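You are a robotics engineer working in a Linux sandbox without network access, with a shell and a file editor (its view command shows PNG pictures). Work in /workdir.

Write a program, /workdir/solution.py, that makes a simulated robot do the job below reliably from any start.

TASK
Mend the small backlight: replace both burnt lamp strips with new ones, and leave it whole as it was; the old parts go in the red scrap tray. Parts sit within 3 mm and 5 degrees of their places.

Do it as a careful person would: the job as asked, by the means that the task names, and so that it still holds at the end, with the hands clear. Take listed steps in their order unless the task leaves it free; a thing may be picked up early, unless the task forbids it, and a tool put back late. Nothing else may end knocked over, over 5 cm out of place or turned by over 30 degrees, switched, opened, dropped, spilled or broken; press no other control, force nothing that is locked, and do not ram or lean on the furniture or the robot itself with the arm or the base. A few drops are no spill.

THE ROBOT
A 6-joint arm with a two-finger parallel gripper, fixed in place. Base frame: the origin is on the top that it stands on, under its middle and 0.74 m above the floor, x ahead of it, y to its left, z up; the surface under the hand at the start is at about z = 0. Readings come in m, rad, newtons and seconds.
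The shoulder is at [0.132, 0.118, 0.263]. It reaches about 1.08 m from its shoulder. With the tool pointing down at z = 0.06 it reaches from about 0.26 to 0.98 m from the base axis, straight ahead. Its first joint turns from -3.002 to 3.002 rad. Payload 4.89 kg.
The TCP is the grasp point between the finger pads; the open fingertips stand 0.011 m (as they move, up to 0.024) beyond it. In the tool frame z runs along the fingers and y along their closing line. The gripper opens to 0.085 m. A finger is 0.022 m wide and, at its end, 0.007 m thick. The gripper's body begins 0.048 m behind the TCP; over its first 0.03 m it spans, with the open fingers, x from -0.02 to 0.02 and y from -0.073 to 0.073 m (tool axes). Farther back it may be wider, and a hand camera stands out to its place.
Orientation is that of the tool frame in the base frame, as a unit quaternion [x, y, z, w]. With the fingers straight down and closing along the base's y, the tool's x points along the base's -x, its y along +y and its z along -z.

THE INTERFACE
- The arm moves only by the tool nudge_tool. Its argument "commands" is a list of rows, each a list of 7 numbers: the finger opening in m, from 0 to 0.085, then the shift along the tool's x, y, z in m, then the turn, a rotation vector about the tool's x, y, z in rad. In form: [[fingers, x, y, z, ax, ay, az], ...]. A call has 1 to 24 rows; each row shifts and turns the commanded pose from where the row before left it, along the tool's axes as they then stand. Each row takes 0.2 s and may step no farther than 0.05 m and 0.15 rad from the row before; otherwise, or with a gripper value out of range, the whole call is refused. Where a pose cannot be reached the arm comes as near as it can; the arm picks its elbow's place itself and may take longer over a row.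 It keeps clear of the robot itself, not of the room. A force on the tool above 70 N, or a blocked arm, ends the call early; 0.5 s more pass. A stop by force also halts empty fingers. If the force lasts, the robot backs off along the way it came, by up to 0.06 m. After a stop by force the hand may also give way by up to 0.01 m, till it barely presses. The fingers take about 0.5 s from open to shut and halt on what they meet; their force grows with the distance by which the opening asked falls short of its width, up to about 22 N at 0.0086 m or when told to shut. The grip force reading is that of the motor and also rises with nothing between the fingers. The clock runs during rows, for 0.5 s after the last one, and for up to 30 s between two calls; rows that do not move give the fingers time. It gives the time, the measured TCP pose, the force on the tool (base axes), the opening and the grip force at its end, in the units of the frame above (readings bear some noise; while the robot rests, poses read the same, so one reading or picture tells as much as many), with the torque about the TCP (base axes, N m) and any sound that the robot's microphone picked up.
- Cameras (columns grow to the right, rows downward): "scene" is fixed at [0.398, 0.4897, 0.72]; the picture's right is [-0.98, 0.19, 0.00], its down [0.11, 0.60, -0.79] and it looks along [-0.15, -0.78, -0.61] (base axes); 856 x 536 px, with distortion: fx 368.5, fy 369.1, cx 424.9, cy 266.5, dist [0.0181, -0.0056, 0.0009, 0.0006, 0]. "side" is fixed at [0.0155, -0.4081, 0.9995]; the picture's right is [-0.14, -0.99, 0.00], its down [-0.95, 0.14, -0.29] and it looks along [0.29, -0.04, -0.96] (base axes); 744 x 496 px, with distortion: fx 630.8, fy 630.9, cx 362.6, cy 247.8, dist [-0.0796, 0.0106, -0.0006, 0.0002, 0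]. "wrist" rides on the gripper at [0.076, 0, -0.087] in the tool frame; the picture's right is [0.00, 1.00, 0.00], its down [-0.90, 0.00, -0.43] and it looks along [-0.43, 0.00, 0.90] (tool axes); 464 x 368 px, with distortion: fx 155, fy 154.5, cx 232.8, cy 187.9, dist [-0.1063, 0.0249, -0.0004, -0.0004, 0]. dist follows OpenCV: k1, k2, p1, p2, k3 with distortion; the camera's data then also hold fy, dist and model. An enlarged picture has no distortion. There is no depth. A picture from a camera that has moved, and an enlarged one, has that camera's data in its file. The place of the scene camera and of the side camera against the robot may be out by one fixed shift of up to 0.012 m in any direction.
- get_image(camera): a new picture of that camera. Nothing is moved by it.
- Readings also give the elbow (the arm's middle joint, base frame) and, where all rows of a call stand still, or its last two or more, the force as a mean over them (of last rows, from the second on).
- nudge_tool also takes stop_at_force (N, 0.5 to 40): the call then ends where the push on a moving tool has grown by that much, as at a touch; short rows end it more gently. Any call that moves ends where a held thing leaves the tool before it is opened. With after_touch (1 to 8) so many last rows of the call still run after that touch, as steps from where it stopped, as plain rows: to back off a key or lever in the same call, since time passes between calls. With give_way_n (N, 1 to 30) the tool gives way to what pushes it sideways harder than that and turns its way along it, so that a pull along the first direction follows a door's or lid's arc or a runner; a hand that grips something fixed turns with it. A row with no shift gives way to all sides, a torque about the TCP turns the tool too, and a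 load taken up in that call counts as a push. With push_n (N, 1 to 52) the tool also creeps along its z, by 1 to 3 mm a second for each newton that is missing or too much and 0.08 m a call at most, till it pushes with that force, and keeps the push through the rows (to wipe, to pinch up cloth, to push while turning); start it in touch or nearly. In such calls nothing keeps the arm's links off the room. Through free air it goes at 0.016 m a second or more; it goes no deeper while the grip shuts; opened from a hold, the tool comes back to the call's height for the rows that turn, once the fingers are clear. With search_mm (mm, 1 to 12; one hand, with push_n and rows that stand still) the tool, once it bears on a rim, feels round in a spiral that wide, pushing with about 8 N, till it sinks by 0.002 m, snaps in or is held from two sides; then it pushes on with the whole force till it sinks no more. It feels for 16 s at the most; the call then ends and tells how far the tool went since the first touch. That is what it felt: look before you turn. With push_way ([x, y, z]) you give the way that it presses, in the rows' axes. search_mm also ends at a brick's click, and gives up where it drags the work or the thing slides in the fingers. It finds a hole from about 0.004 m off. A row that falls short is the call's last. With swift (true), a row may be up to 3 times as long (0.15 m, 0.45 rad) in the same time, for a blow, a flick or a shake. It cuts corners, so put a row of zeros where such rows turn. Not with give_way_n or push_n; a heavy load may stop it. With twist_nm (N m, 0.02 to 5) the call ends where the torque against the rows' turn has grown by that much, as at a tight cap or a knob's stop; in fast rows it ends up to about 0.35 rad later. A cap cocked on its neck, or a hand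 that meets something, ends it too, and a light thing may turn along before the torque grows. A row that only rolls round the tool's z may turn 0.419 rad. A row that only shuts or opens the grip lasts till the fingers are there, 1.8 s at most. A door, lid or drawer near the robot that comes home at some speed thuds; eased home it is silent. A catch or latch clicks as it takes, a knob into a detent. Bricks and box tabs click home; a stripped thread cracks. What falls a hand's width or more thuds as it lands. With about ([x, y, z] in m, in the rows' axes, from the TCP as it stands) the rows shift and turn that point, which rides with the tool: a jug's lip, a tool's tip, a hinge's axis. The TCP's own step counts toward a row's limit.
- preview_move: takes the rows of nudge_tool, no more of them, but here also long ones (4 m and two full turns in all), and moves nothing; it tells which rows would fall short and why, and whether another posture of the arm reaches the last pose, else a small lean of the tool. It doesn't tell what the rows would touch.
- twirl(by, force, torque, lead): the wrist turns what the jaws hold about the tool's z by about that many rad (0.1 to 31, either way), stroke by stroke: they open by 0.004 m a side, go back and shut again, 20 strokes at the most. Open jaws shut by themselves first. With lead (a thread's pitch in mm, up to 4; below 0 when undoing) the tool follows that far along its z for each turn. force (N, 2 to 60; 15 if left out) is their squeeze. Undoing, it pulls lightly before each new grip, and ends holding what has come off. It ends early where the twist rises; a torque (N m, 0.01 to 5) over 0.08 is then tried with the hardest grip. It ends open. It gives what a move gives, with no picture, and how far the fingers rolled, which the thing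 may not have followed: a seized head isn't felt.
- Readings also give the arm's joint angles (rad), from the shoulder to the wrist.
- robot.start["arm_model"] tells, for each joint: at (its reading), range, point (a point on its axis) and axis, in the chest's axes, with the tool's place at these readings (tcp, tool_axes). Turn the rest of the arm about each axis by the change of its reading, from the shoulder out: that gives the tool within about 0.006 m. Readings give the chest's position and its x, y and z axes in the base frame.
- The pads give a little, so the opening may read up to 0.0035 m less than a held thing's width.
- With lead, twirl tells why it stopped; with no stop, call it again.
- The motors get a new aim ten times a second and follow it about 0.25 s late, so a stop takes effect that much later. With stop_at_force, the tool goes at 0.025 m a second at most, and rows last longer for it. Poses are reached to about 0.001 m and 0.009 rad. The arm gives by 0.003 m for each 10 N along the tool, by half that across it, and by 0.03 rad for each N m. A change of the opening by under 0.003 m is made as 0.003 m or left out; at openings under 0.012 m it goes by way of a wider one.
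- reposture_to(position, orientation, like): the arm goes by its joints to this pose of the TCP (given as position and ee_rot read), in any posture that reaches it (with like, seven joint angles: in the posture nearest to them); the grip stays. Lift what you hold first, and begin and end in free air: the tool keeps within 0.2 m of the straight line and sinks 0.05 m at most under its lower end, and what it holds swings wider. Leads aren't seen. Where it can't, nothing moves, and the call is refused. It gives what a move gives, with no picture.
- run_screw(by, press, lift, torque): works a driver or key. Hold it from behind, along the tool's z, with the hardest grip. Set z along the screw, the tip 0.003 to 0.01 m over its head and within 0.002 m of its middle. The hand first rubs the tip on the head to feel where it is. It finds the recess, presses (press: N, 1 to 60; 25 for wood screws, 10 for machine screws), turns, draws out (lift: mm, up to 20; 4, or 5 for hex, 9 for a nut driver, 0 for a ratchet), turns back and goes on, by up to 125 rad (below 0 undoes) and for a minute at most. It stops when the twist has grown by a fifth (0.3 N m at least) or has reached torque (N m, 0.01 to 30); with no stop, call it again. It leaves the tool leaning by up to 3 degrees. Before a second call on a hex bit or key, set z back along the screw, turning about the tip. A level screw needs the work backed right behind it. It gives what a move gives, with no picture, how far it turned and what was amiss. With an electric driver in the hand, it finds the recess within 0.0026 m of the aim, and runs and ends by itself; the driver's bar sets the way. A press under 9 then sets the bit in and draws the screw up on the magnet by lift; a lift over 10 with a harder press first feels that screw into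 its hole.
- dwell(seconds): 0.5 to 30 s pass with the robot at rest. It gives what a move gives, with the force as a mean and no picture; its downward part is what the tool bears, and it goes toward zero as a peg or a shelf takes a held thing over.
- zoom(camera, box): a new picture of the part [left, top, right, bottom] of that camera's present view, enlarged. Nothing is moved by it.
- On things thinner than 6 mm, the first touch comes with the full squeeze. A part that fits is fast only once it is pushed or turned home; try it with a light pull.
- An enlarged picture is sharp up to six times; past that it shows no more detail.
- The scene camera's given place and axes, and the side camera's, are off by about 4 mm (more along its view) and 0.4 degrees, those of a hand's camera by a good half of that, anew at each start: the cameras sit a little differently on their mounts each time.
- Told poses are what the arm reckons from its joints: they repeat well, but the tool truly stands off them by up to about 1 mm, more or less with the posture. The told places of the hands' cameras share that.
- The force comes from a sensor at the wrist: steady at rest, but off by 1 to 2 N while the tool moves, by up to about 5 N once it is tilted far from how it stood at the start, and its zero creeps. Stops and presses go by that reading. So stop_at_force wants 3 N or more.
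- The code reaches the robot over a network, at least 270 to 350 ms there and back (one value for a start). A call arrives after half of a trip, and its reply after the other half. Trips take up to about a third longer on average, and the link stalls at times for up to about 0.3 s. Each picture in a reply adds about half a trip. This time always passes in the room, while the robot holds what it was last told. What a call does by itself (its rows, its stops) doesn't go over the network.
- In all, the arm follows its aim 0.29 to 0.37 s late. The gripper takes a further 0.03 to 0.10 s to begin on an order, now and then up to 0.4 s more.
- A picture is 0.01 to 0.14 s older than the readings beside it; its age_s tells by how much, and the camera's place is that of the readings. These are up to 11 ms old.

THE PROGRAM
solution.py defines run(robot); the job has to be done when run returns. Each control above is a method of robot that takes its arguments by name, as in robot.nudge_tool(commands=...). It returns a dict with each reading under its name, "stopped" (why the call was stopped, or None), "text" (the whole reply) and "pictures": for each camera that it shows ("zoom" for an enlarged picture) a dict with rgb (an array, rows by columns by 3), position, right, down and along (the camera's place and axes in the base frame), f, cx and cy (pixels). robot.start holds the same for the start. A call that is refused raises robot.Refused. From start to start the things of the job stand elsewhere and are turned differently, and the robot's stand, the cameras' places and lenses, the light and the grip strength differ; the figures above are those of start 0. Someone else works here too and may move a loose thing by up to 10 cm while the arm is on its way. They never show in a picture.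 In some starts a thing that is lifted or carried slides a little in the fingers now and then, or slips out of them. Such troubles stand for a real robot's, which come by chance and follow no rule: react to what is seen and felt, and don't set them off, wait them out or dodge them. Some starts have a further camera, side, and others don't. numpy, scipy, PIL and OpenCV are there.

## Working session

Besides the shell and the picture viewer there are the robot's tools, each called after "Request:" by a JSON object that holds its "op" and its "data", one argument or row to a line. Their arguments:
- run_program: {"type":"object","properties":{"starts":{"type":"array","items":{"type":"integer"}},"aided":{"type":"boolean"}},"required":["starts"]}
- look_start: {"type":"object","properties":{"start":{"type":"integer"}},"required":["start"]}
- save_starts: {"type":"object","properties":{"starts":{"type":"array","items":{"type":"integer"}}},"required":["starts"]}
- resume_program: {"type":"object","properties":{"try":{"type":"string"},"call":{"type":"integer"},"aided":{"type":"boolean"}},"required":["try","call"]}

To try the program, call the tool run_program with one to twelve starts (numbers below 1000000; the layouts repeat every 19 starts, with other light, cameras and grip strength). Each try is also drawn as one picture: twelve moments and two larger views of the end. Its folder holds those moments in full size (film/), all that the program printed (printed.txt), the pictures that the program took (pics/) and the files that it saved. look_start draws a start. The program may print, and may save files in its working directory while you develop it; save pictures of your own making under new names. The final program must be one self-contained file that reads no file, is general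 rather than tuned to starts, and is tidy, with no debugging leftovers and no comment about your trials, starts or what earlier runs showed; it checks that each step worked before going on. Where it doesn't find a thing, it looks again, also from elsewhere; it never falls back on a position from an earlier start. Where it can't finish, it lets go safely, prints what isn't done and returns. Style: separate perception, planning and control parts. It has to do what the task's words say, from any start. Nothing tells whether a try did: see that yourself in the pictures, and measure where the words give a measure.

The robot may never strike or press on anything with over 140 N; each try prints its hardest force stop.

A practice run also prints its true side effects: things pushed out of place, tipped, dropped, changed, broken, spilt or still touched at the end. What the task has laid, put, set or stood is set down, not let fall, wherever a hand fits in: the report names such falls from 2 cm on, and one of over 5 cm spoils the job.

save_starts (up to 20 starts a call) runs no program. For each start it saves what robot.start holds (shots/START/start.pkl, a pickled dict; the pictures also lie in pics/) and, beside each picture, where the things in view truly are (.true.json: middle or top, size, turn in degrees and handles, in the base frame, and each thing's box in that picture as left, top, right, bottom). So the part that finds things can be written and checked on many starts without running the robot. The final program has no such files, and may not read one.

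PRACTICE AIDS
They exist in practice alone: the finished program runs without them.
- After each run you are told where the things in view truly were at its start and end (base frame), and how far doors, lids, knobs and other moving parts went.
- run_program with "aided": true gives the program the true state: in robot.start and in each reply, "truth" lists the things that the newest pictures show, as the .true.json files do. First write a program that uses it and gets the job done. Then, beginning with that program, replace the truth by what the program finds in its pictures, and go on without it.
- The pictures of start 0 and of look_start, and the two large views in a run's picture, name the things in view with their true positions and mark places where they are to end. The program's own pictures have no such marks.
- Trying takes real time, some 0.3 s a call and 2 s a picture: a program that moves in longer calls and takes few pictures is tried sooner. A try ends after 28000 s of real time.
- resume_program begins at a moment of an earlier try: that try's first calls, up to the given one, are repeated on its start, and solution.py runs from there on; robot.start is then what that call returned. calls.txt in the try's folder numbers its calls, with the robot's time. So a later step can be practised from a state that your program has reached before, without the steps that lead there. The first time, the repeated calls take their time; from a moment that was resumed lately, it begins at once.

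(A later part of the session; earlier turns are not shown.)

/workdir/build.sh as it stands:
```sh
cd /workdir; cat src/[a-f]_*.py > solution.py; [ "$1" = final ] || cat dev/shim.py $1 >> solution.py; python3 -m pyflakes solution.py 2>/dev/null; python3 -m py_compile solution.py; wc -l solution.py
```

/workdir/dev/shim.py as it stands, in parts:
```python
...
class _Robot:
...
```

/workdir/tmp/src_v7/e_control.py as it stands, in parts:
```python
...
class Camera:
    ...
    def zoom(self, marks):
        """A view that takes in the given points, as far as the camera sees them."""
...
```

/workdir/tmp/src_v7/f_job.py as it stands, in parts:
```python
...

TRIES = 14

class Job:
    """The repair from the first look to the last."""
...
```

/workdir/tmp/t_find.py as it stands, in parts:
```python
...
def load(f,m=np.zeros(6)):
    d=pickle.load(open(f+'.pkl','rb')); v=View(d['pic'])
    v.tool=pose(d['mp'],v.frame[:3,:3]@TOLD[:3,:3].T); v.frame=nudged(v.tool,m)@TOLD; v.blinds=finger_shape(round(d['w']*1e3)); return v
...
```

Request:
{"op": "run_program", "data": {
  "starts": [617,618,619,620,621,622,623,624,625,628,633,638],
  "aided": false
}}

```text
start 617: the program ran to its end; ended at 358 s after 225 calls; force stops 0; side effects: none; picture: runs/029_start617/film.png
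truly, at the start (base frame, m): white lamp strip middle [0.364, -0.144, 0.017], turned 135.0 degrees; spacer peg middle [0.236, -0.37, 0.03], turned -90.0 degrees; white lamp strip middle [0.292, -0.47, 0.025], turned -90.0 degrees; spacer peg middle [0.236, -0.47, 0.03], turned -90.0 degrees; white lamp strip middle [0.317, -0.25, 0.022], turned -90.0 degrees; spacer peg middle [0.236, -0.57, 0.03], turned -90.0 degrees; white lamp strip middle [0.292, -0.67, 0.025], turned -90.0 degrees; spacer peg middle [0.236, -0.67, 0.03], turned -90.0 degrees; burnt lamp strip middle [0.292, -0.37, 0.025], turned -90.0 degrees; burnt lamp strip middle [0.292, -0.57, 0.025], turned -90.0 degrees; scrap tray top [0.292, -0.825, 0.012], turned -90.0 degrees
truly, at the end (base frame, m): white lamp strip middle [0.292, -0.37, 0.025], turned -90.0 degrees; spacer peg middle [0.236, -0.37, 0.029], turned -90.0 degrees; white lamp strip middle [0.292, -0.47, 0.025], turned -90.0 degrees; spacer peg middle [0.236, -0.47, 0.03], turned -90.0 degrees; white lamp strip middle [0.292, -0.57, 0.025], turned -90.0 degrees; spacer peg middle [0.236, -0.57, 0.029], turned -86.0 degrees; white lamp strip middle [0.292, -0.67, 0.025], turned -90.0 degrees; spacer peg middle [0.236, -0.67, 0.03], turned -90.0 degrees; burnt lamp strip middle [0.307, -0.843, 0.022], turned -90.0 degrees; burnt lamp strip middle [0.28, -0.808, 0.022], turned -90.0 degrees; scrap tray top [0.292, -0.825, 0.012], turned -90.0 degrees; red scrap tray middle [0.292, -0.825, 0.021], turned -90.0 degrees; backlight pan middle [0.292, -0.52, 0.017], turned -90.0 degrees; grey job board middle [0.292, -0.525, 0.01], turned -90.0 degrees; leaflet middle [0.561, -0.539, 0.133], turned -87.0 degrees
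The backlight is mended.

start 618: the program ran to its end; ended at 382 s after 236 calls; force stops 0; side effects: none; picture: runs/029_start618/film.png
truly, at the start (base frame, m): white lamp strip middle [0.3, -0.153, 0.018], turned -102.0 degrees; spacer peg middle [0.236, -0.37, 0.03], turned -90.0 degrees; white lamp strip middle [0.292, -0.47, 0.025], turned -90.0 degrees; spacer peg middle [0.236, -0.47, 0.03], turned -90.0 degrees; white lamp strip middle [0.361, -0.22, 0.018], turned 81.0 degrees; spacer peg middle [0.236, -0.57, 0.03], turned -90.0 degrees; white lamp strip middle [0.292, -0.67, 0.025], turned -90.0 degrees; spacer peg middle [0.236, -0.67, 0.03], turned -90.0 degrees; burnt lamp strip middle [0.292, -0.37, 0.025], turned -90.0 degrees; burnt lamp strip middle [0.292, -0.57, 0.025], turned -90.0 degrees; scrap tray top [0.292, -0.825, 0.012], turned -90.0 degrees; backlight pan middle [0.292, -0.52, 0.017], turned -90.0 degrees; grey job board middle [0.292, -0.525, 0.01], turned -90.0 degrees; leaflet middle [0.575, -0.496, 0.133], turned -92.0 degrees; red scrap tray middle [0.292, -0.825, 0.021], turned -90.0 degrees
truly, at the end (base frame, m): white lamp strip middle [0.292, -0.571, 0.025], turned -90.0 degrees; spacer peg middle [0.236, -0.371, 0.029], turned -76.0 degrees; white lamp strip middle [0.292, -0.471, 0.025], turned -90.0 degrees; spacer peg middle [0.236, -0.471, 0.03], turned -90.0 degrees; white lamp strip middle [0.292, -0.371, 0.025], turned -90.0 degrees; spacer peg middle [0.236, -0.571, 0.029], turned -90.0 degrees; white lamp strip middle [0.292, -0.671, 0.025], turned -90.0 degrees; spacer peg middle [0.236, -0.671, 0.03], turned -90.0 degrees; burnt lamp strip middle [0.306, -0.844, 0.022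], turned -90.0 degrees; burnt lamp strip middle [0.28, -0.807, 0.022], turned -90.0 degrees; scrap tray top [0.292, -0.825, 0.012], turned -90.0 degrees; red scrap tray middle [0.292, -0.825, 0.021], turned -90.0 degrees; backlight pan middle [0.292, -0.521, 0.017], turned -90.0 degrees; grey job board middle [0.292, -0.525, 0.01], turned -90.0 degrees; leaflet middle [0.575, -0.496, 0.133], turned -92.0 degrees
The backlight is mended.

start 619: the program ran to its end; ended at 552 s after 315 calls; force stops 0; side effects: none; picture: runs/029_start619/film.png
truly, at the start (base frame, m): white lamp strip middle [0.331, -0.22, 0.022], turned 100.0 degrees; spacer peg middle [0.236, -0.37, 0.03], turned -90.0 degrees; white lamp strip middle [0.292, -0.47, 0.025], turned -90.0 degrees; spacer peg middle [0.236, -0.47, 0.03], turned -90.0 degrees; white lamp strip middle [0.317, -0.25, 0.022], turned -90.0 degrees; spacer peg middle [0.236, -0.57, 0.03], turned -90.0 degrees; white lamp strip middle [0.292, -0.67, 0.025], turned -90.0 degrees; spacer peg middle [0.236, -0.67, 0.03], turned -90.0 degrees; burnt lamp strip middle [0.292, -0.37, 0.025], turned -90.0 degrees; burnt lamp strip middle [0.292, -0.57, 0.025], turned -90.0 degrees; scrap tray top [0.292, -0.825, 0.012], turned -90.0 degrees
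truly, at the end (base frame, m): white lamp strip middle [0.292, -0.57, 0.025], turned -90.0 degrees; spacer peg middle [0.236, -0.37, 0.029], turned -83.0 degrees; white lamp strip middle [0.292, -0.47, 0.025], turned -90.0 degrees; spacer peg middle [0.236, -0.47, 0.03], turned -90.0 degrees; white lamp strip middle [0.292, -0.37, 0.025], turned -90.0 degrees; spacer peg middle [0.236, -0.57, 0.03], turned -85.0 degrees; white lamp strip middle [0.292, -0.67, 0.025], turned -90.0 degrees; spacer peg middle [0.236, -0.67, 0.03], turned -90.0 degrees; burnt lamp strip middle [0.304, -0.844, 0.022], turned -90.0 degrees; burnt lamp strip middle [0.28, -0.807, 0.022], turned -90.0 degrees; scrap tray top [0.292, -0.825, 0.012], turned -90.0 degrees; red scrap tray middle [0.292, -0.825, 0.021], turned -90.0 degrees; backlight pan middle [0.292, -0.52, 0.017], turned -90.0 degrees; grey job board middle [0.292, -0.525, 0.01], turned -90.0 degrees; leaflet middle [0.566, -0.577, 0.133], turned -91.0 degrees
The backlight is mended.

start 620: the program ran to its end; ended at 373 s after 226 calls; force stops 0; side effects: none; picture: runs/029_start620/film.png
truly, at the start (base frame, m): white lamp strip middle [0.33, -0.091, 0.013], turned 114.0 degrees; spacer peg middle [0.236, -0.32, 0.03], turned -90.0 degrees; white lamp strip middle [0.292, -0.42, 0.025], turned -90.0 degrees; spacer peg middle [0.236, -0.42, 0.03], turned -90.0 degrees; white lamp strip middle [0.317, -0.2, 0.022], turned -90.0 degrees; spacer peg middle [0.236, -0.52, 0.03], turned -90.0 degrees; white lamp strip middle [0.292, -0.62, 0.025], turned -90.0 degrees; spacer peg middle [0.236, -0.62, 0.03], turned -90.0 degrees; burnt lamp strip middle [0.292, -0.32, 0.025], turned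 -90.0 degrees; burnt lamp strip middle [0.292, -0.52, 0.025], turned -90.0 degrees; scrap tray top [0.292, -0.775, 0.012], turned -90.0 degrees; leaflet middle [0.557, -0.435, 0.133], turned -88.0 degrees; backlight pan middle [0.292, -0.47, 0.017], turned -90.0 degrees; grey job board middle [0.292, -0.475, 0.01], turned -90.0 degrees
truly, at the end (base frame, m): white lamp strip middle [0.292, -0.52, 0.025], turned -90.0 degrees; spacer peg middle [0.236, -0.32, 0.029], turned -50.0 degrees; white lamp strip middle [0.292, -0.42, 0.025], turned -90.0 degrees; spacer peg middle [0.236, -0.42, 0.03], turned -90.0 degrees; white lamp strip middle [0.292, -0.32, 0.025], turned -90.0 degrees; spacer peg middle [0.236, -0.52, 0.029], turned -90.0 degrees; white lamp strip middle [0.292, -0.62, 0.025], turned -90.0 degrees; spacer peg middle [0.236, -0.62, 0.03], turned -90.0 degrees; burnt lamp strip middle [0.306, -0.793, 0.022], turned -90.0 degrees; burnt lamp strip middle [0.279, -0.757, 0.022], turned -90.0 degrees; scrap tray top [0.292, -0.775, 0.012], turned -90.0 degrees; red scrap tray middle [0.292, -0.775, 0.021], turned -90.0 degrees; backlight pan middle [0.292, -0.47, 0.017], turned -90.0 degrees; grey job board middle [0.292, -0.475, 0.01], turned -90.0 degrees
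The backlight is mended.

start 621: the program ran to its end; ended at 372 s after 227 calls; force stops 0; side effects: none; picture: runs/029_start621/film.png
truly, at the start (base frame, m): white lamp strip middle [0.343, -0.142, 0.014], turned 50.0 degrees; spacer peg middle [0.236, -0.37, 0.03], turned -90.0 degrees; white lamp strip middle [0.292, -0.47, 0.025], turned -90.0 degrees; spacer peg middle [0.236, -0.47, 0.03], turned -90.0 degrees; white lamp strip middle [0.317, -0.25, 0.022], turned -90.0 degrees; spacer peg middle [0.236, -0.57, 0.03], turned -90.0 degrees; white lamp strip middle [0.292, -0.67, 0.025], turned -90.0 degrees; spacer peg middle [0.236, -0.67, 0.03], turned -90.0 degrees; burnt lamp strip middle [0.292, -0.37, 0.025], turned -90.0 degrees; burnt lamp strip middle [0.292, -0.57, 0.025], turned -90.0 degrees; scrap tray top [0.292, -0.825, 0.012], turned -90.0 degrees; backlight pan middle [0.292, -0.52, 0.017], turned -90.0 degrees; grey job board middle [0.292, -0.525, 0.01], turned -90.0 degrees
truly, at the end (base frame, m): white lamp strip middle [0.292, -0.37, 0.025], turned -90.0 degrees; spacer peg middle [0.236, -0.37, 0.029], turned -98.0 degrees; white lamp strip middle [0.292, -0.47, 0.025], turned -90.0 degrees; spacer peg middle [0.236, -0.47, 0.03], turned -90.0 degrees; white lamp strip middle [0.292, -0.57, 0.025], turned -90.0 degrees; spacer peg middle [0.236, -0.57, 0.029], turned -89.0 degrees; white lamp strip middle [0.292, -0.67, 0.025], turned -90.0 degrees; spacer peg middle [0.236, -0.67, 0.03], turned -90.0 degrees; burnt lamp strip middle [0.306, -0.844, 0.022], turned -90.0 degrees; burnt lamp strip middle [0.279, -0.807, 0.022], turned -90.0 degrees; scrap tray top [0.292, -0.825, 0.012], turned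 -90.0 degrees; red scrap tray middle [0.292, -0.825, 0.021], turned -90.0 degrees; backlight pan middle [0.292, -0.52, 0.017], turned -90.0 degrees; grey job board middle [0.292, -0.525, 0.01], turned -90.0 degrees; leaflet middle [0.583, -0.583, 0.133], turned -91.0 degrees
The backlight is mended.

start 622: the program ran to its end; ended at 385 s after 229 calls; force stops 0; side effects: none; picture: runs/029_start622/film.png
truly, at the start (base frame, m): white lamp strip middle [0.856, -0.289, 0.015], turned -137.0 degrees; spacer peg middle [0.63, -0.236, 0.03], turned -180.0 degrees; white lamp strip middle [0.53, -0.292, 0.025], turned -180.0 degrees; spacer peg middle [0.53, -0.236, 0.03], turned -180.0 degrees; white lamp strip middle [0.75, -0.317, 0.022], turned 180.0 degrees; spacer peg middle [0.43, -0.236, 0.03], turned -180.0 degrees; white lamp strip middle [0.33, -0.292, 0.025], turned -180.0 degrees; spacer peg middle [0.33, -0.236, 0.03], turned -180.0 degrees; burnt lamp strip middle [0.63, -0.292, 0.025], turned -180.0 degrees; burnt lamp strip middle [0.43, -0.292, 0.025], turned -180.0 degrees; scrap tray top [0.175, -0.292, 0.012], turned -180.0 degrees; backlight pan middle [0.48, -0.292, 0.017], turned -180.0 degrees; grey job board middle [0.475, -0.292, 0.01], turned -180.0 degrees; leaflet middle [0.45, -0.54, 0.133], turned -180.0 degrees
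truly, at the end (base frame, m): white lamp strip middle [0.43, -0.292, 0.025], turned 180.0 degrees; spacer peg middle [0.63, -0.236, 0.029], turned -180.0 degrees; white lamp strip middle [0.53, -0.292, 0.025], turned 180.0 degrees; spacer peg middle [0.53, -0.236, 0.03], turned 180.0 degrees; white lamp strip middle [0.63, -0.292, 0.025], turned 180.0 degrees; spacer peg middle [0.43, -0.236, 0.029], turned -179.0 degrees; white lamp strip middle [0.33, -0.292, 0.025], turned 180.0 degrees; spacer peg middle [0.33, -0.236, 0.03], turned 180.0 degrees; burnt lamp strip middle [0.193, -0.304, 0.022], turned 180.0 degrees; burnt lamp strip middle [0.169, -0.306, 0.022], turned 180.0 degrees; scrap tray top [0.175, -0.292, 0.012], turned 180.0 degrees; red scrap tray middle [0.175, -0.292, 0.021], turned 180.0 degrees; backlight pan middle [0.48, -0.292, 0.017], turned 180.0 degrees; grey job board middle [0.475, -0.292, 0.01], turned 180.0 degrees; leaflet middle [0.45, -0.54, 0.133], turned -180.0 degrees
The backlight is mended.

start 623: the program ran to its end; ended at 366 s after 226 calls; force stops 0; side effects: none; picture: runs/029_start623/film.png
truly, at the start (base frame, m): white lamp strip middle [0.398, -0.16, 0.018], turned 122.0 degrees; spacer peg middle [0.236, -0.37, 0.03], turned -90.0 degrees; white lamp strip middle [0.292, -0.47, 0.025], turned -90.0 degrees; spacer peg middle [0.236, -0.47, 0.03], turned -90.0 degrees; white lamp strip middle [0.317, -0.25, 0.022], turned -90.0 degrees; spacer peg middle [0.236, -0.57, 0.03], turned -90.0 degrees; white lamp strip middle [0.292, -0.67, 0.025], turned -90.0 degrees; spacer peg middle [0.236, -0.67, 0.03], turned -90.0 degrees; burnt lamp strip middle [0.292, -0.37, 0.025], turned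 -90.0 degrees; burnt lamp strip middle [0.292, -0.57, 0.025], turned -90.0 degrees; scrap tray top [0.292, -0.825, 0.012], turned -90.0 degrees; backlight pan middle [0.292, -0.52, 0.017], turned -90.0 degrees; grey job board middle [0.292, -0.525, 0.01], turned -90.0 degrees
truly, at the end (base frame, m): white lamp strip middle [0.292, -0.57, 0.025], turned -90.0 degrees; spacer peg middle [0.236, -0.37, 0.029], turned -89.0 degrees; white lamp strip middle [0.292, -0.47, 0.025], turned -90.0 degrees; spacer peg middle [0.236, -0.47, 0.03], turned -90.0 degrees; white lamp strip middle [0.292, -0.37, 0.025], turned -90.0 degrees; spacer peg middle [0.236, -0.57, 0.03], turned -85.0 degrees; white lamp strip middle [0.292, -0.67, 0.025], turned -90.0 degrees; spacer peg middle [0.236, -0.67, 0.03], turned -90.0 degrees; burnt lamp strip middle [0.305, -0.844, 0.022], turned -90.0 degrees; burnt lamp strip middle [0.281, -0.807, 0.022], turned -90.0 degrees; scrap tray top [0.292, -0.825, 0.012], turned -90.0 degrees; red scrap tray middle [0.292, -0.825, 0.021], turned -90.0 degrees; backlight pan middle [0.292, -0.52, 0.017], turned -90.0 degrees; grey job board middle [0.292, -0.525, 0.01], turned -90.0 degrees; leaflet middle [0.565, -0.507, 0.133], turned -87.0 degrees
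The backlight is mended.

start 624: the program ran to its end; ended at 353 s after 224 calls; force stops 0; side effects: none; picture: runs/029_start624/film.png
truly, at the start (base frame, m): white lamp strip middle [0.317, -0.19, 0.022], turned -90.0 degrees; spacer peg middle [0.236, -0.37, 0.03], turned -90.0 degrees; white lamp strip middle [0.292, -0.47, 0.025], turned -90.0 degrees; spacer peg middle [0.236, -0.47, 0.03], turned -90.0 degrees; white lamp strip middle [0.317, -0.25, 0.022], turned -90.0 degrees; spacer peg middle [0.236, -0.57, 0.03], turned -90.0 degrees; white lamp strip middle [0.292, -0.67, 0.025], turned -90.0 degrees; spacer peg middle [0.236, -0.67, 0.03], turned -90.0 degrees; burnt lamp strip middle [0.292, -0.37, 0.025], turned -90.0 degrees; burnt lamp strip middle [0.292, -0.57, 0.025], turned -90.0 degrees; scrap tray top [0.292, -0.825, 0.012], turned -90.0 degrees; leaflet middle [0.569, -0.534, 0.133], turned -87.0 degrees; backlight pan middle [0.292, -0.52, 0.017], turned -90.0 degrees; grey job board middle [0.292, -0.525, 0.01], turned -90.0 degrees
truly, at the end (base frame, m): white lamp strip middle [0.292, -0.57, 0.025], turned -90.0 degrees; spacer peg middle [0.236, -0.37, 0.029], turned -91.0 degrees; white lamp strip middle [0.292, -0.47, 0.025], turned -90.0 degrees; spacer peg middle [0.236, -0.47, 0.03], turned -90.0 degrees; white lamp strip middle [0.292, -0.37, 0.025], turned -90.0 degrees; spacer peg middle [0.236, -0.57, 0.029], turned -90.0 degrees; white lamp strip middle [0.292, -0.67, 0.025], turned -90.0 degrees; spacer peg middle [0.236, -0.67, 0.03], turned -90.0 degrees; burnt lamp strip middle [0.305, -0.844, 0.022], turned -90.0 degrees; burnt lamp strip middle [0.279, -0.807, 0.022], turned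 -90.0 degrees; scrap tray top [0.292, -0.825, 0.012], turned -90.0 degrees; red scrap tray middle [0.292, -0.825, 0.021], turned -90.0 degrees; backlight pan middle [0.292, -0.52, 0.017], turned -90.0 degrees; grey job board middle [0.292, -0.525, 0.01], turned -90.0 degrees; leaflet middle [0.569, -0.534, 0.133], turned -87.0 degrees
The backlight is mended.

start 625: the program ran to its end; ended at 381 s after 236 calls; force stops 0; side effects: none; picture: runs/029_start625/film.png
truly, at the start (base frame, m): white lamp strip middle [0.299, -0.153, 0.018], turned 111.0 degrees; spacer peg middle [0.236, -0.37, 0.03], turned -90.0 degrees; white lamp strip middle [0.292, -0.47, 0.025], turned -90.0 degrees; spacer peg middle [0.236, -0.47, 0.03], turned -90.0 degrees; white lamp strip middle [0.31, -0.221, 0.018], turned 92.0 degrees; spacer peg middle [0.236, -0.57, 0.03], turned -90.0 degrees; white lamp strip middle [0.292, -0.67, 0.025], turned -90.0 degrees; spacer peg middle [0.236, -0.67, 0.03], turned -90.0 degrees; burnt lamp strip middle [0.292, -0.37, 0.025], turned -90.0 degrees; burnt lamp strip middle [0.292, -0.57, 0.025], turned -90.0 degrees; scrap tray top [0.292, -0.825, 0.012], turned -90.0 degrees; backlight pan middle [0.292, -0.52, 0.017], turned -90.0 degrees; leaflet middle [0.572, -0.533, 0.133], turned -92.0 degrees; grey job board middle [0.292, -0.525, 0.01], turned -90.0 degrees
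truly, at the end (base frame, m): white lamp strip middle [0.292, -0.37, 0.025], turned -90.0 degrees; spacer peg middle [0.236, -0.37, 0.029], turned -65.0 degrees; white lamp strip middle [0.292, -0.47, 0.025], turned -90.0 degrees; spacer peg middle [0.236, -0.47, 0.03], turned -90.0 degrees; white lamp strip middle [0.292, -0.57, 0.025], turned -90.0 degrees; spacer peg middle [0.236, -0.57, 0.029], turned -99.0 degrees; white lamp strip middle [0.292, -0.67, 0.025], turned -90.0 degrees; spacer peg middle [0.236, -0.67, 0.03], turned -90.0 degrees; burnt lamp strip middle [0.306, -0.843, 0.022], turned -90.0 degrees; burnt lamp strip middle [0.28, -0.807, 0.022], turned -90.0 degrees; scrap tray top [0.292, -0.825, 0.012], turned -90.0 degrees; red scrap tray middle [0.292, -0.825, 0.021], turned -90.0 degrees; backlight pan middle [0.292, -0.52, 0.017], turned -90.0 degrees; grey job board middle [0.292, -0.525, 0.01], turned -90.0 degrees; leaflet middle [0.572, -0.533, 0.133], turned -92.0 degrees
The backlight is mended.

start 628: the program ran to its end; ended at 667 s after 564 calls; force stops 0; side effects: none; picture: runs/029_start628/film.png
truly, at the start (base frame, m): white lamp strip middle [0.292, -0.125, 0.01], turned 104.0 degrees; spacer peg middle [0.136, -0.37, 0.03], turned -90.0 degrees; white lamp strip middle [0.192, -0.47, 0.025], turned -90.0 degrees; spacer peg middle [0.136, -0.47, 0.03], turned -90.0 degrees; white lamp strip middle [0.217, -0.25, 0.022], turned -90.0 degrees; spacer peg middle [0.136, -0.57, 0.03], turned -90.0 degrees; white lamp strip middle [0.192, -0.67, 0.025], turned -90.0 degrees; spacer peg middle [0.136, -0.67, 0.03], turned -90.0 degrees; burnt lamp strip middle [0.192, -0.37, 0.025], turned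 -90.0 degrees; burnt lamp strip middle [0.192, -0.57, 0.025], turned -90.0 degrees; scrap tray top [0.192, -0.825, 0.012], turned -90.0 degrees; leaflet middle [0.481, -0.583, 0.133], turned -89.0 degrees; backlight pan middle [0.192, -0.52, 0.017], turned -90.0 degrees; grey job board middle [0.192, -0.525, 0.01], turned -90.0 degrees
truly, at the end (base frame, m): white lamp strip middle [0.192, -0.57, 0.025], turned -90.0 degrees; spacer peg middle [0.136, -0.37, 0.029], turned -179.0 degrees; white lamp strip middle [0.192, -0.47, 0.025], turned -90.0 degrees; spacer peg middle [0.136, -0.47, 0.03], turned -90.0 degrees; white lamp strip middle [0.192, -0.37, 0.025], turned -90.0 degrees; spacer peg middle [0.136, -0.57, 0.029], turned -90.0 degrees; white lamp strip middle [0.192, -0.67, 0.025], turned -90.0 degrees; spacer peg middle [0.136, -0.67, 0.03], turned -90.0 degrees; burnt lamp strip middle [0.206, -0.843, 0.022], turned -90.0 degrees; burnt lamp strip middle [0.18, -0.807, 0.022], turned -90.0 degrees; scrap tray top [0.192, -0.825, 0.012], turned -90.0 degrees; red scrap tray middle [0.192, -0.825, 0.021], turned -90.0 degrees; backlight pan middle [0.192, -0.52, 0.017], turned -90.0 degrees; grey job board middle [0.192, -0.525, 0.01], turned -90.0 degrees; leaflet middle [0.481, -0.583, 0.133], turned -89.0 degrees
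The backlight is mended.

start 633: the program ran to its end; ended at 1413 s after 1801 calls; force stops 0; side effects: none; picture: runs/029_start633/film.png
truly, at the start (base frame, m): white lamp strip middle [0.338, -0.144, 0.015], turned 142.0 degrees; spacer peg middle [0.236, -0.37, 0.03], turned -90.0 degrees; white lamp strip middle [0.292, -0.47, 0.025], turned -90.0 degrees; spacer peg middle [0.236, -0.47, 0.03], turned -90.0 degrees; white lamp strip middle [0.395, -0.277, 0.017], turned -107.0 degrees; spacer peg middle [0.236, -0.57, 0.03], turned -90.0 degrees; white lamp strip middle [0.292, -0.67, 0.025], turned -90.0 degrees; spacer peg middle [0.236, -0.67, 0.03], turned -90.0 degrees; burnt lamp strip middle [0.292, -0.37, 0.025], turned -90.0 degrees; burnt lamp strip middle [0.292, -0.57, 0.025], turned -90.0 degrees; scrap tray top [0.292, -0.825, 0.012], turned -90.0 degrees; leaflet middle [0.565, -0.563, 0.133], turned -91.0 degrees; backlight pan middle [0.292, -0.52, 0.017], turned -90.0 degrees; grey job board middle [0.292, -0.525, 0.01], turned -90.0 degrees
truly, at the end (base frame, m): white lamp strip middle [0.338, -0.144, 0.015], turned 142.0 degrees; spacer peg middle [0.082, -0.247, 0.006], turned -101.0 degrees; white lamp strip middle [0.292, -0.47, 0.025], turned -90.0 degrees; spacer peg middle [0.236, -0.47, 0.03], turned -90.0 degrees; white lamp strip middle [0.395, -0.277, 0.017], turned -109.0 degrees; spacer peg middle [0.236, -0.57, 0.03], turned -90.0 degrees; white lamp strip middle [0.292, -0.67, 0.025], turned -90.0 degrees; spacer peg middle [0.236, -0.67, 0.03], turned -90.0 degrees; burnt lamp strip middle [0.292, -0.37, 0.025], turned -90.0 degrees; burnt lamp strip middle [0.292, -0.57, 0.025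], turned -90.0 degrees; scrap tray top [0.292, -0.825, 0.012], turned -90.0 degrees; grey job board middle [0.292, -0.525, 0.01], turned -90.0 degrees; backlight pan middle [0.292, -0.52, 0.017], turned -90.0 degrees
Stopped: the arm did not arrive (stopped in row 2: the held thing left the tool; the commanded pose is now the measured one).
Not done: take out the peg of strip 1; scrap the burnt one of strip 1; plug in the new one of strip 1; put back the peg of strip 1; take out the peg of strip 3; scrap the burnt one of strip 3; plug in the new one of strip 3; put back the peg of strip 3; make sure that the burnt strips have stayed in the tray.

start 638: the program ran to its end; ended at 564 s after 338 calls; force stops 0; side effects: none; picture: runs/029_start638/film.png
truly, at the start (base frame, m): white lamp strip middle [0.331, -0.22, 0.022], turned 100.0 degrees; spacer peg middle [0.236, -0.37, 0.03], turned -90.0 degrees; white lamp strip middle [0.292, -0.47, 0.025], turned -90.0 degrees; spacer peg middle [0.236, -0.47, 0.03], turned -90.0 degrees; white lamp strip middle [0.317, -0.25, 0.022], turned -90.0 degrees; spacer peg middle [0.236, -0.57, 0.03], turned -90.0 degrees; white lamp strip middle [0.292, -0.67, 0.025], turned -90.0 degrees; spacer peg middle [0.236, -0.67, 0.03], turned -90.0 degrees; burnt lamp strip middle [0.292, -0.37, 0.025], turned -90.0 degrees; burnt lamp strip middle [0.292, -0.57, 0.025], turned -90.0 degrees; scrap tray top [0.292, -0.825, 0.012], turned -90.0 degrees; backlight pan middle [0.292, -0.52, 0.017], turned -90.0 degrees; grey job board middle [0.292, -0.525, 0.01], turned -90.0 degrees; leaflet middle [0.566, -0.577, 0.133], turned -91.0 degrees; red scrap tray middle [0.292, -0.825, 0.021], turned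 -90.0 degrees
truly, at the end (base frame, m): white lamp strip middle [0.292, -0.57, 0.025], turned -90.0 degrees; spacer peg middle [0.236, -0.37, 0.029], turned -89.0 degrees; white lamp strip middle [0.292, -0.47, 0.025], turned -90.0 degrees; spacer peg middle [0.236, -0.47, 0.03], turned -90.0 degrees; white lamp strip middle [0.292, -0.37, 0.025], turned -90.0 degrees; spacer peg middle [0.236, -0.57, 0.029], turned -92.0 degrees; white lamp strip middle [0.292, -0.67, 0.025], turned -90.0 degrees; spacer peg middle [0.236, -0.67, 0.03], turned -90.0 degrees; burnt lamp strip middle [0.304, -0.843, 0.022], turned -90.0 degrees; burnt lamp strip middle [0.279, -0.808, 0.022], turned -90.0 degrees; scrap tray top [0.292, -0.825, 0.012], turned -90.0 degrees; red scrap tray middle [0.292, -0.825, 0.021], turned -90.0 degrees; backlight pan middle [0.292, -0.52, 0.017], turned -90.0 degrees; grey job board middle [0.292, -0.525, 0.01], turned -90.0 degrees; leaflet middle [0.566, -0.577, 0.133], turned -91.0 degrees
The backlight is mended.
```

View /workdir/runs/029_start633/film.png

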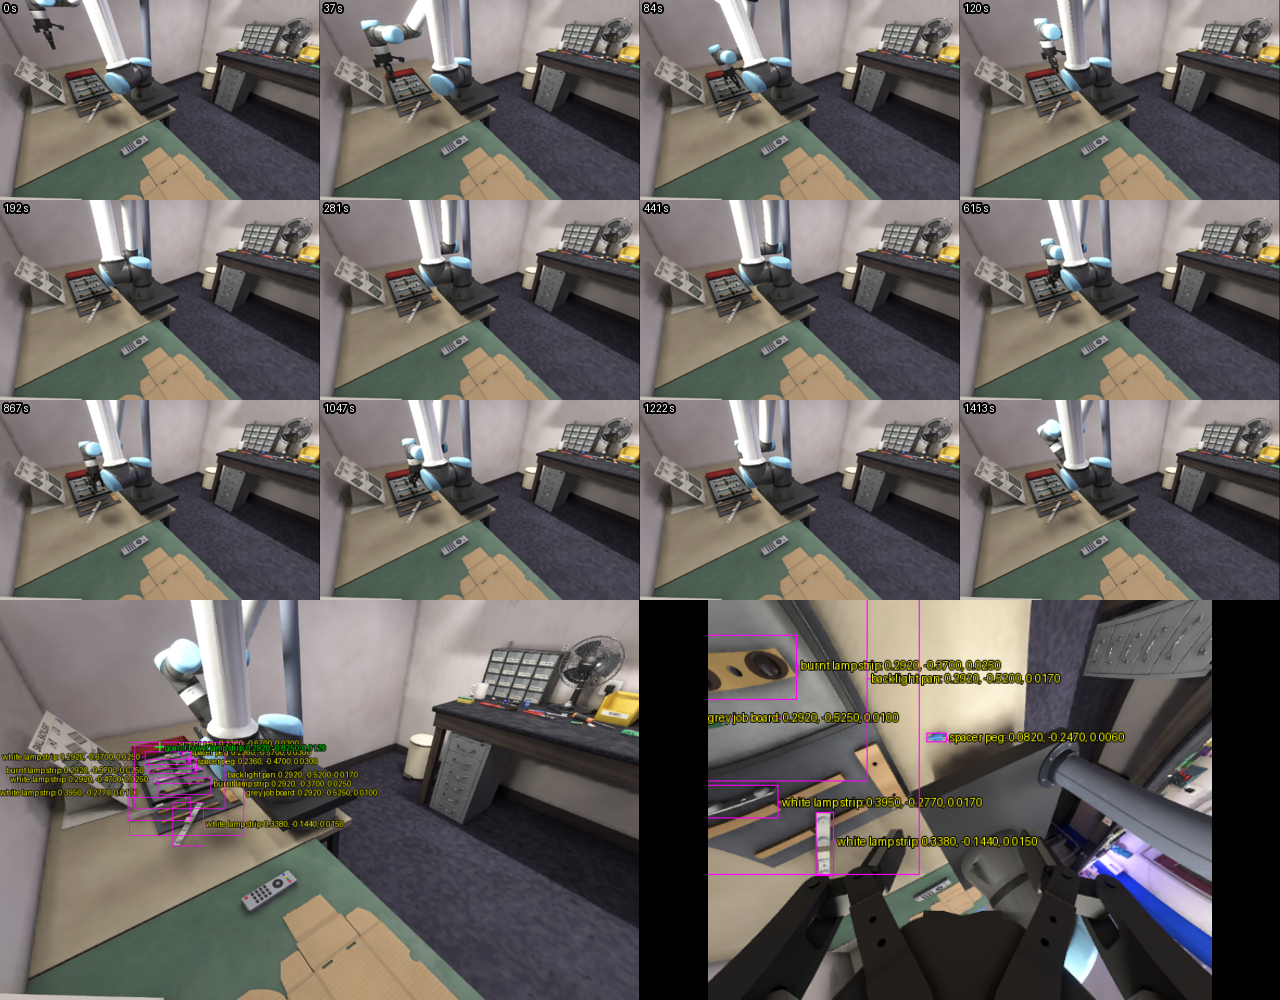

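```bash
cd /workdir && cp solution.py tmp/final_v8.py && rm -rf tmp/src_v8 && cp -r src tmp/src_v8 && sh build.sh && awk '{print $4}' runs/029_start633/calls.txt | uniq -c | awk '{printf "%s%s ", $1, substr($2,1,1)}' | cut -c1-900
```

```text
1919 solution.py
1n 1p 1n 1z 1p 1n 2z 1p 1n 2z 1p 1n 2z 1p 1n 6z 1p 1n 1z 1p 1n 1z 1p 1n 1z 1p 1n 1z 3p 1n 2z 4n 1p 1n 2z 3n 1p 1n 1z 1p 1n 1z 1p 1n 1z 1p 1n 3z 63p 1n 1z 1p 1n 1z 1p 5n 1p 1n 1z 53p 1n 1z 1p 1n 1z 7p 5n 1p 1n 1z 47p 1n 1z 1p 1n 1z 13p 5n 1p 1n 1z 105p 1n 1z 1p 1n 1z 21p 5n 1p 1n 1z 103p 1n 1z 1p 1n 1z 21p 4n 1p 1n 1z 105p 1n 1z 1p 1n 1z 25p 5n 1p 1n 1z 101p 1n 1z 1p 1n 1z 21p 5n 1p 1n 1z 1p 1n 1z 121p 1n 1z 32p 5n 1p 1n 1z 1p 1n 1z 121p 1n 1z 26p 6n 1p 1n 1z 121p 1n 1z 1p 1n 1z 22p 5n 1p 1n 1z 121p 1n 1z 1p 1n 1z 30p 6n 1p 1n 1z 121p 1n 1z 1p 1n 1z 14p 6n 1p 1n 1z 121p 1n 1z 1p 1n 1z 26p 9n 
```

Request:
{"op": "run_program", "data": {
  "starts": [633],
  "aided": true
}}

```text
start 633: the program ran to its end; ended at 407 s after 256 calls; force stops 0; side effects: none; picture: runs/030_start633/film.png
truly, at the start (base frame, m): white lamp strip middle [0.338, -0.144, 0.015], turned 142.0 degrees; spacer peg middle [0.236, -0.37, 0.03], turned -90.0 degrees; white lamp strip middle [0.292, -0.47, 0.025], turned -90.0 degrees; spacer peg middle [0.236, -0.47, 0.03], turned -90.0 degrees; white lamp strip middle [0.395, -0.277, 0.017], turned -107.0 degrees; spacer peg middle [0.236, -0.57, 0.03], turned -90.0 degrees; white lamp strip middle [0.292, -0.67, 0.025], turned -90.0 degrees; spacer peg middle [0.236, -0.67, 0.03], turned -90.0 degrees; burnt lamp strip middle [0.292, -0.37, 0.025], turned -90.0 degrees; burnt lamp strip middle [0.292, -0.57, 0.025], turned -90.0 degrees; scrap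 tray top [0.292, -0.825, 0.012], turned -90.0 degrees; leaflet middle [0.565, -0.563, 0.133], turned -91.0 degrees; backlight pan middle [0.292, -0.52, 0.017], turned -90.0 degrees; grey job board middle [0.292, -0.525, 0.01], turned -90.0 degrees
truly, at the end (base frame, m): white lamp strip middle [0.292, -0.37, 0.025], turned -90.0 degrees; spacer peg middle [0.236, -0.37, 0.029], turned -115.0 degrees; white lamp strip middle [0.292, -0.47, 0.025], turned -90.0 degrees; spacer peg middle [0.236, -0.47, 0.03], turned -90.0 degrees; white lamp strip middle [0.292, -0.57, 0.025], turned -90.0 degrees; spacer peg middle [0.236, -0.57, 0.029], turned -91.0 degrees; white lamp strip middle [0.292, -0.67, 0.025], turned -90.0 degrees; spacer peg middle [0.236, -0.67, 0.03], turned -90.0 degrees; burnt lamp strip middle [0.306, -0.842, 0.022], turned -90.0 degrees; burnt lamp strip middle [0.279, -0.807, 0.022], turned -90.0 degrees; scrap tray top [0.292, -0.825, 0.012], turned -90.0 degrees; red scrap tray middle [0.292, -0.825, 0.021], turned -90.0 degrees; backlight pan middle [0.292, -0.52, 0.017], turned -90.0 degrees; grey job board middle [0.292, -0.525, 0.01], turned -90.0 degrees; leaflet middle [0.565, -0.563, 0.133], turned -91.0 degrees
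The backlight is mended.
```

```bash
cd /workdir && sed -n '36,60p' runs/029_start633/calls.txt | tr '\n' ';'; ls runs/029_start633/pics | grep png | sed -n '18,32p' | tr '\n' ' '; ls runs/029_start633; head -3 runs/029_start633/calls.txt
```

```text
36 70.0 s zoom;37 78.0 s preview_move;38 78.4 s preview_move;39 78.9 s preview_move;40 83.5 s nudge_tool;41 83.9 s zoom;42 84.3 s zoom;43 86.2 s nudge_tool;44 88.0 s nudge_tool;45 89.3 s nudge_tool;46 92.2 s nudge_tool;47 92.6 s preview_move;48 95.1 s nudge_tool;49 95.5 s zoom;50 96.0 s zoom;51 97.7 s nudge_tool;52 99.2 s nudge_tool;53 100.7 s nudge_tool;54 101.1 s preview_move;55 103.8 s nudge_tool;56 104.2 s zoom;57 104.7 s preview_move;58 107.0 s nudge_tool;59 107.3 s zoom;60 108.0 s preview_move;038_zoom.png 042_zoom.png 046_zoom.png 053_zoom.png 054_zoom.png 063_zoom.png 064_zoom.png 071_zoom.png 075_zoom.png 078_zoom.png 082_zoom.png 083_zoom.png 084_zoom.png 1015_zoom.png 1056_zoom.png calls.txt
film
film.png
pics
printed.txt
solution.py
1 1.2 s nudge_tool
2 6.0 s preview_move
3 8.1 s nudge_tool
```

```bash
cd /workdir && python3 - <<'E'
from PIL import Image, ImageDraw
import glob, os
fs=sorted(glob.glob('runs/029_start633/pics/*zoom.png'), key=lambda f:int(os.path.basename(f).split('_')[0]))
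fs=[f for f in fs if int(os.path.basename(f).split('_')[0])>=45][:12]
W=Image.new('RGB',(1280,750))
for i,f in enumerate(fs):
    im=Image.open(f).convert('RGB'); im.thumbnail((318,248)); ImageDraw.Draw(im).text((3,3),os.path.basename(f)[:4],fill=(255,255,0)); W.paste(im,(i%4*320,i//4*250))
W.save('tmp/m.png')
E
```

```text
(no output)
```

View /workdir/tmp/m.png

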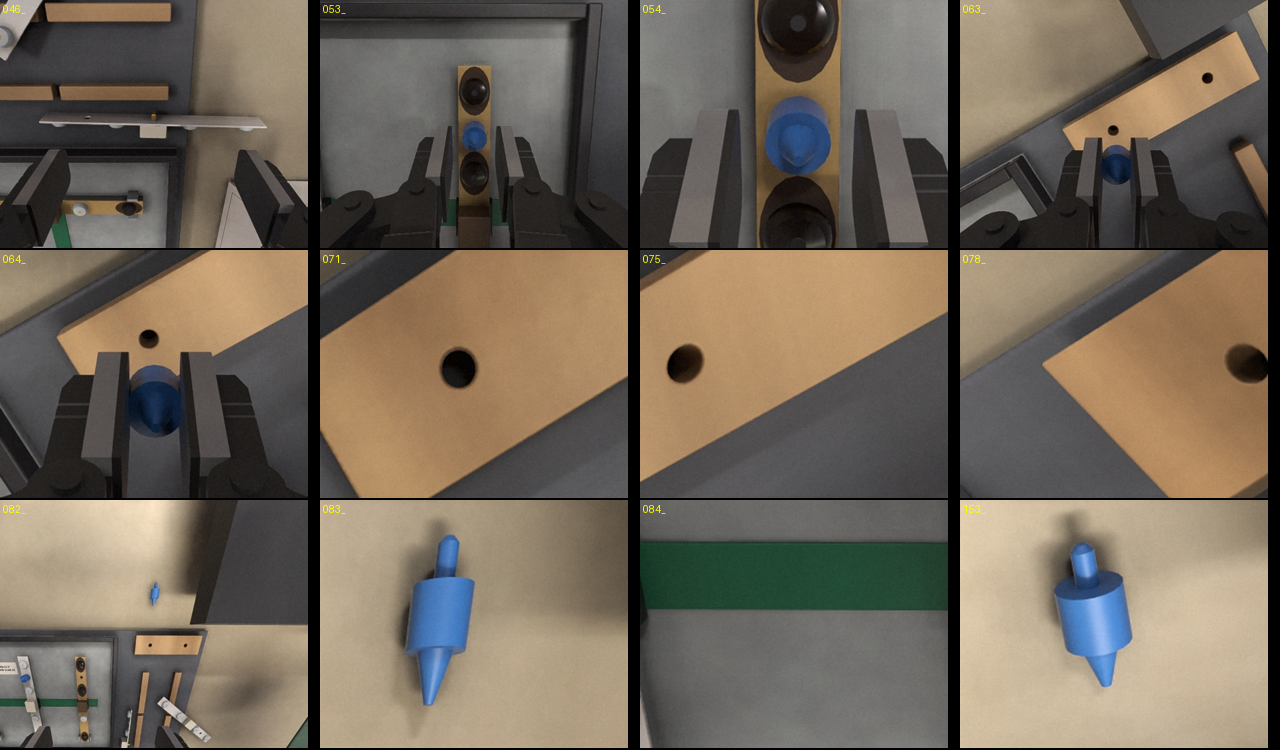

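Request:
{"op": "resume_program", "data": {
  "try": "029_start633",
  "call": 53,
  "aided": true
}}

```text
start 633: the program ran to its end; ended at 101 s after 0 calls; force stops 0; side effects: none; picture: runs/031_start633/film.png
truly, at the start (base frame, m): white lamp strip middle [0.338, -0.144, 0.015], turned 142.0 degrees; spacer peg middle [0.236, -0.37, 0.03], turned -90.0 degrees; white lamp strip middle [0.292, -0.47, 0.025], turned -90.0 degrees; spacer peg middle [0.236, -0.47, 0.03], turned -90.0 degrees; white lamp strip middle [0.395, -0.277, 0.017], turned -107.0 degrees; spacer peg middle [0.236, -0.57, 0.03], turned -90.0 degrees; white lamp strip middle [0.292, -0.67, 0.025], turned -90.0 degrees; spacer peg middle [0.236, -0.67, 0.03], turned -90.0 degrees; burnt lamp strip middle [0.292, -0.37, 0.025], turned -90.0 degrees; burnt lamp strip middle [0.292, -0.57, 0.025], turned -90.0 degrees; scrap tray top [0.292, -0.825, 0.012], turned -90.0 degrees; leaflet middle [0.565, -0.563, 0.133], turned -91.0 degrees; backlight pan middle [0.292, -0.52, 0.017], turned -90.0 degrees; grey job board middle [0.292, -0.525, 0.01], turned -90.0 degrees
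truly, at the end (base frame, m): white lamp strip middle [0.338, -0.144, 0.015], turned 142.0 degrees; spacer peg middle [0.107, -0.249, 0.007], turned -90.0 degrees; white lamp strip middle [0.292, -0.47, 0.025], turned -90.0 degrees; spacer peg middle [0.236, -0.47, 0.03], turned -90.0 degrees; white lamp strip middle [0.395, -0.277, 0.017], turned -109.0 degrees; spacer peg middle [0.236, -0.57, 0.03], turned -90.0 degrees; white lamp strip middle [0.292, -0.67, 0.025], turned -90.0 degrees; spacer peg middle [0.236, -0.67, 0.03], turned -90.0 degrees; burnt lamp strip middle [0.292, -0.37, 0.025], turned -90.0 degrees; burnt lamp strip middle [0.292, -0.57, 0.025], turned -90.0 degrees; scrap tray top [0.292, -0.825, 0.012], turned -90.0 degrees; grey job board middle [0.292, -0.525, 0.01], turned -90.0 degrees; backlight pan middle [0.292, -0.52, 0.017], turned -90.0 degrees
CRASH "solution.py", line 1917, in run
    try: _run(_Robot(robot))
         ~~~~^^^^^^^^^^^^^^^
  File "solution.py", line 1837, in run
    job = Job(robot)
  File "solution.py", line 1913, in _job_init
    def _job_init(s, robot): _ji(s, robot); _S['job'] = s
                             ~~~^^^^^^^^^^
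  File "solution.py", line 1707, in __init__
    self.camera = Camera(robot, self.arm)
                  ~~~~~~^^^^^^^^^^^^^^^^^
  File "solution.py", line 1337, in __init__
    self.lens = View(robot.start["pictures"]["wrist"])
                     ~~~~~~~~~~~~~~~~~~~~~~~^^^^^^^^^
KeyError: 'wrist'
```

Request:
{"op": "save_starts", "data": {
  "starts": [633]
}}

```text
shots/633: start.pkl, pics/000_scene.true.json, pics/000_wrist.true.json, pics/000_side.true.json
```

```bash
cd /workdir && python3 - <<'E'
import pickle, numpy as np
s=pickle.load(open('shots/633/start.pkl','rb'))
keep={k:(np.asarray(v).tolist() if k!='arm_model' else {a:np.asarray(b).tolist() for a,b in v.items()}) for k,v in s.items() if k in ('arm_model','chest position','chest axes')}
open('dev/resume.py','w').write(f'''

_KEEP = {keep!r}
_ri = _Robot.__init__
def _robot_init(s, r):
    _ri(s, r)
    if 'wrist' not in r.start.get('pictures', {{}}):
        s.start = dict(r.start, **_KEEP); s.start['pictures'] = {{n: r.get_image(camera=n)['pictures'][n] for n in ('scene', 'wrist')}}
_Robot.__init__ = _robot_init
_mend = Job.mend
class _Enough(Trouble): pass
_br = Job.bring
def _bring(s, parts, target):
    _br(s, parts, target); raise _Enough('first move done')
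Job.bring = _bring
Job.find_spares = lambda s: []
''')
E
sed -i 's/^TRIES = 14/TRIES = 5/' src/f_job.py; sh build.sh dev/resume.py; sed -i 's/^TRIES = 5/TRIES = 14/' src/f_job.py
```

```text
1935 solution.py
```

Request:
{"op": "resume_program", "data": {
  "try": "029_start633",
  "call": 53,
  "aided": true
}}

```text
start 633: the program ran to its end; ended at 522 s after 452 calls; force stops 0; side effects: none; picture: runs/033_start633/film.png
truly, at the start (base frame, m): white lamp strip middle [0.338, -0.144, 0.015], turned 142.0 degrees; spacer peg middle [0.236, -0.37, 0.03], turned -90.0 degrees; white lamp strip middle [0.292, -0.47, 0.025], turned -90.0 degrees; spacer peg middle [0.236, -0.47, 0.03], turned -90.0 degrees; white lamp strip middle [0.395, -0.277, 0.017], turned -107.0 degrees; spacer peg middle [0.236, -0.57, 0.03], turned -90.0 degrees; white lamp strip middle [0.292, -0.67, 0.025], turned -90.0 degrees; spacer peg middle [0.236, -0.67, 0.03], turned -90.0 degrees; burnt lamp strip middle [0.292, -0.37, 0.025], turned -90.0 degrees; burnt lamp strip middle [0.292, -0.57, 0.025], turned -90.0 degrees; scrap tray top [0.292, -0.825, 0.012], turned -90.0 degrees; leaflet middle [0.565, -0.563, 0.133], turned -91.0 degrees; backlight pan middle [0.292, -0.52, 0.017], turned -90.0 degrees; grey job board middle [0.292, -0.525, 0.01], turned -90.0 degrees
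truly, at the end (base frame, m): white lamp strip middle [0.338, -0.144, 0.015], turned 142.0 degrees; spacer peg middle [0.098, -0.247, 0.007], turned -94.0 degrees; white lamp strip middle [0.292, -0.47, 0.025], turned -90.0 degrees; spacer peg middle [0.236, -0.47, 0.03], turned -90.0 degrees; white lamp strip middle [0.395, -0.277, 0.017], turned -109.0 degrees; spacer peg middle [0.236, -0.57, 0.03], turned -90.0 degrees; white lamp strip middle [0.292, -0.67, 0.025], turned -90.0 degrees; spacer peg middle [0.236, -0.67, 0.03], turned -90.0 degrees; burnt lamp strip middle [0.292, -0.37, 0.025], turned -90.0 degrees; burnt lamp strip middle [0.292, -0.57, 0.025], turned -90.0 degrees; scrap tray top [0.292, -0.825, 0.012], turned -90.0 degrees; grey job board middle [0.292, -0.525, 0.01], turned -90.0 degrees; backlight pan middle [0.292, -0.52, 0.017], turned -90.0 degrees
Stopped: a peg has been moved.
Not done: take out the peg of strip 1; scrap the burnt one of strip 1; plug in the new one of strip 1; put back the peg of strip 1; take out the peg of strip 3; scrap the burnt one of strip 3; plug in the new one of strip 3; put back the peg of strip 3; make sure that the burnt strips have stayed in the tray.
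```

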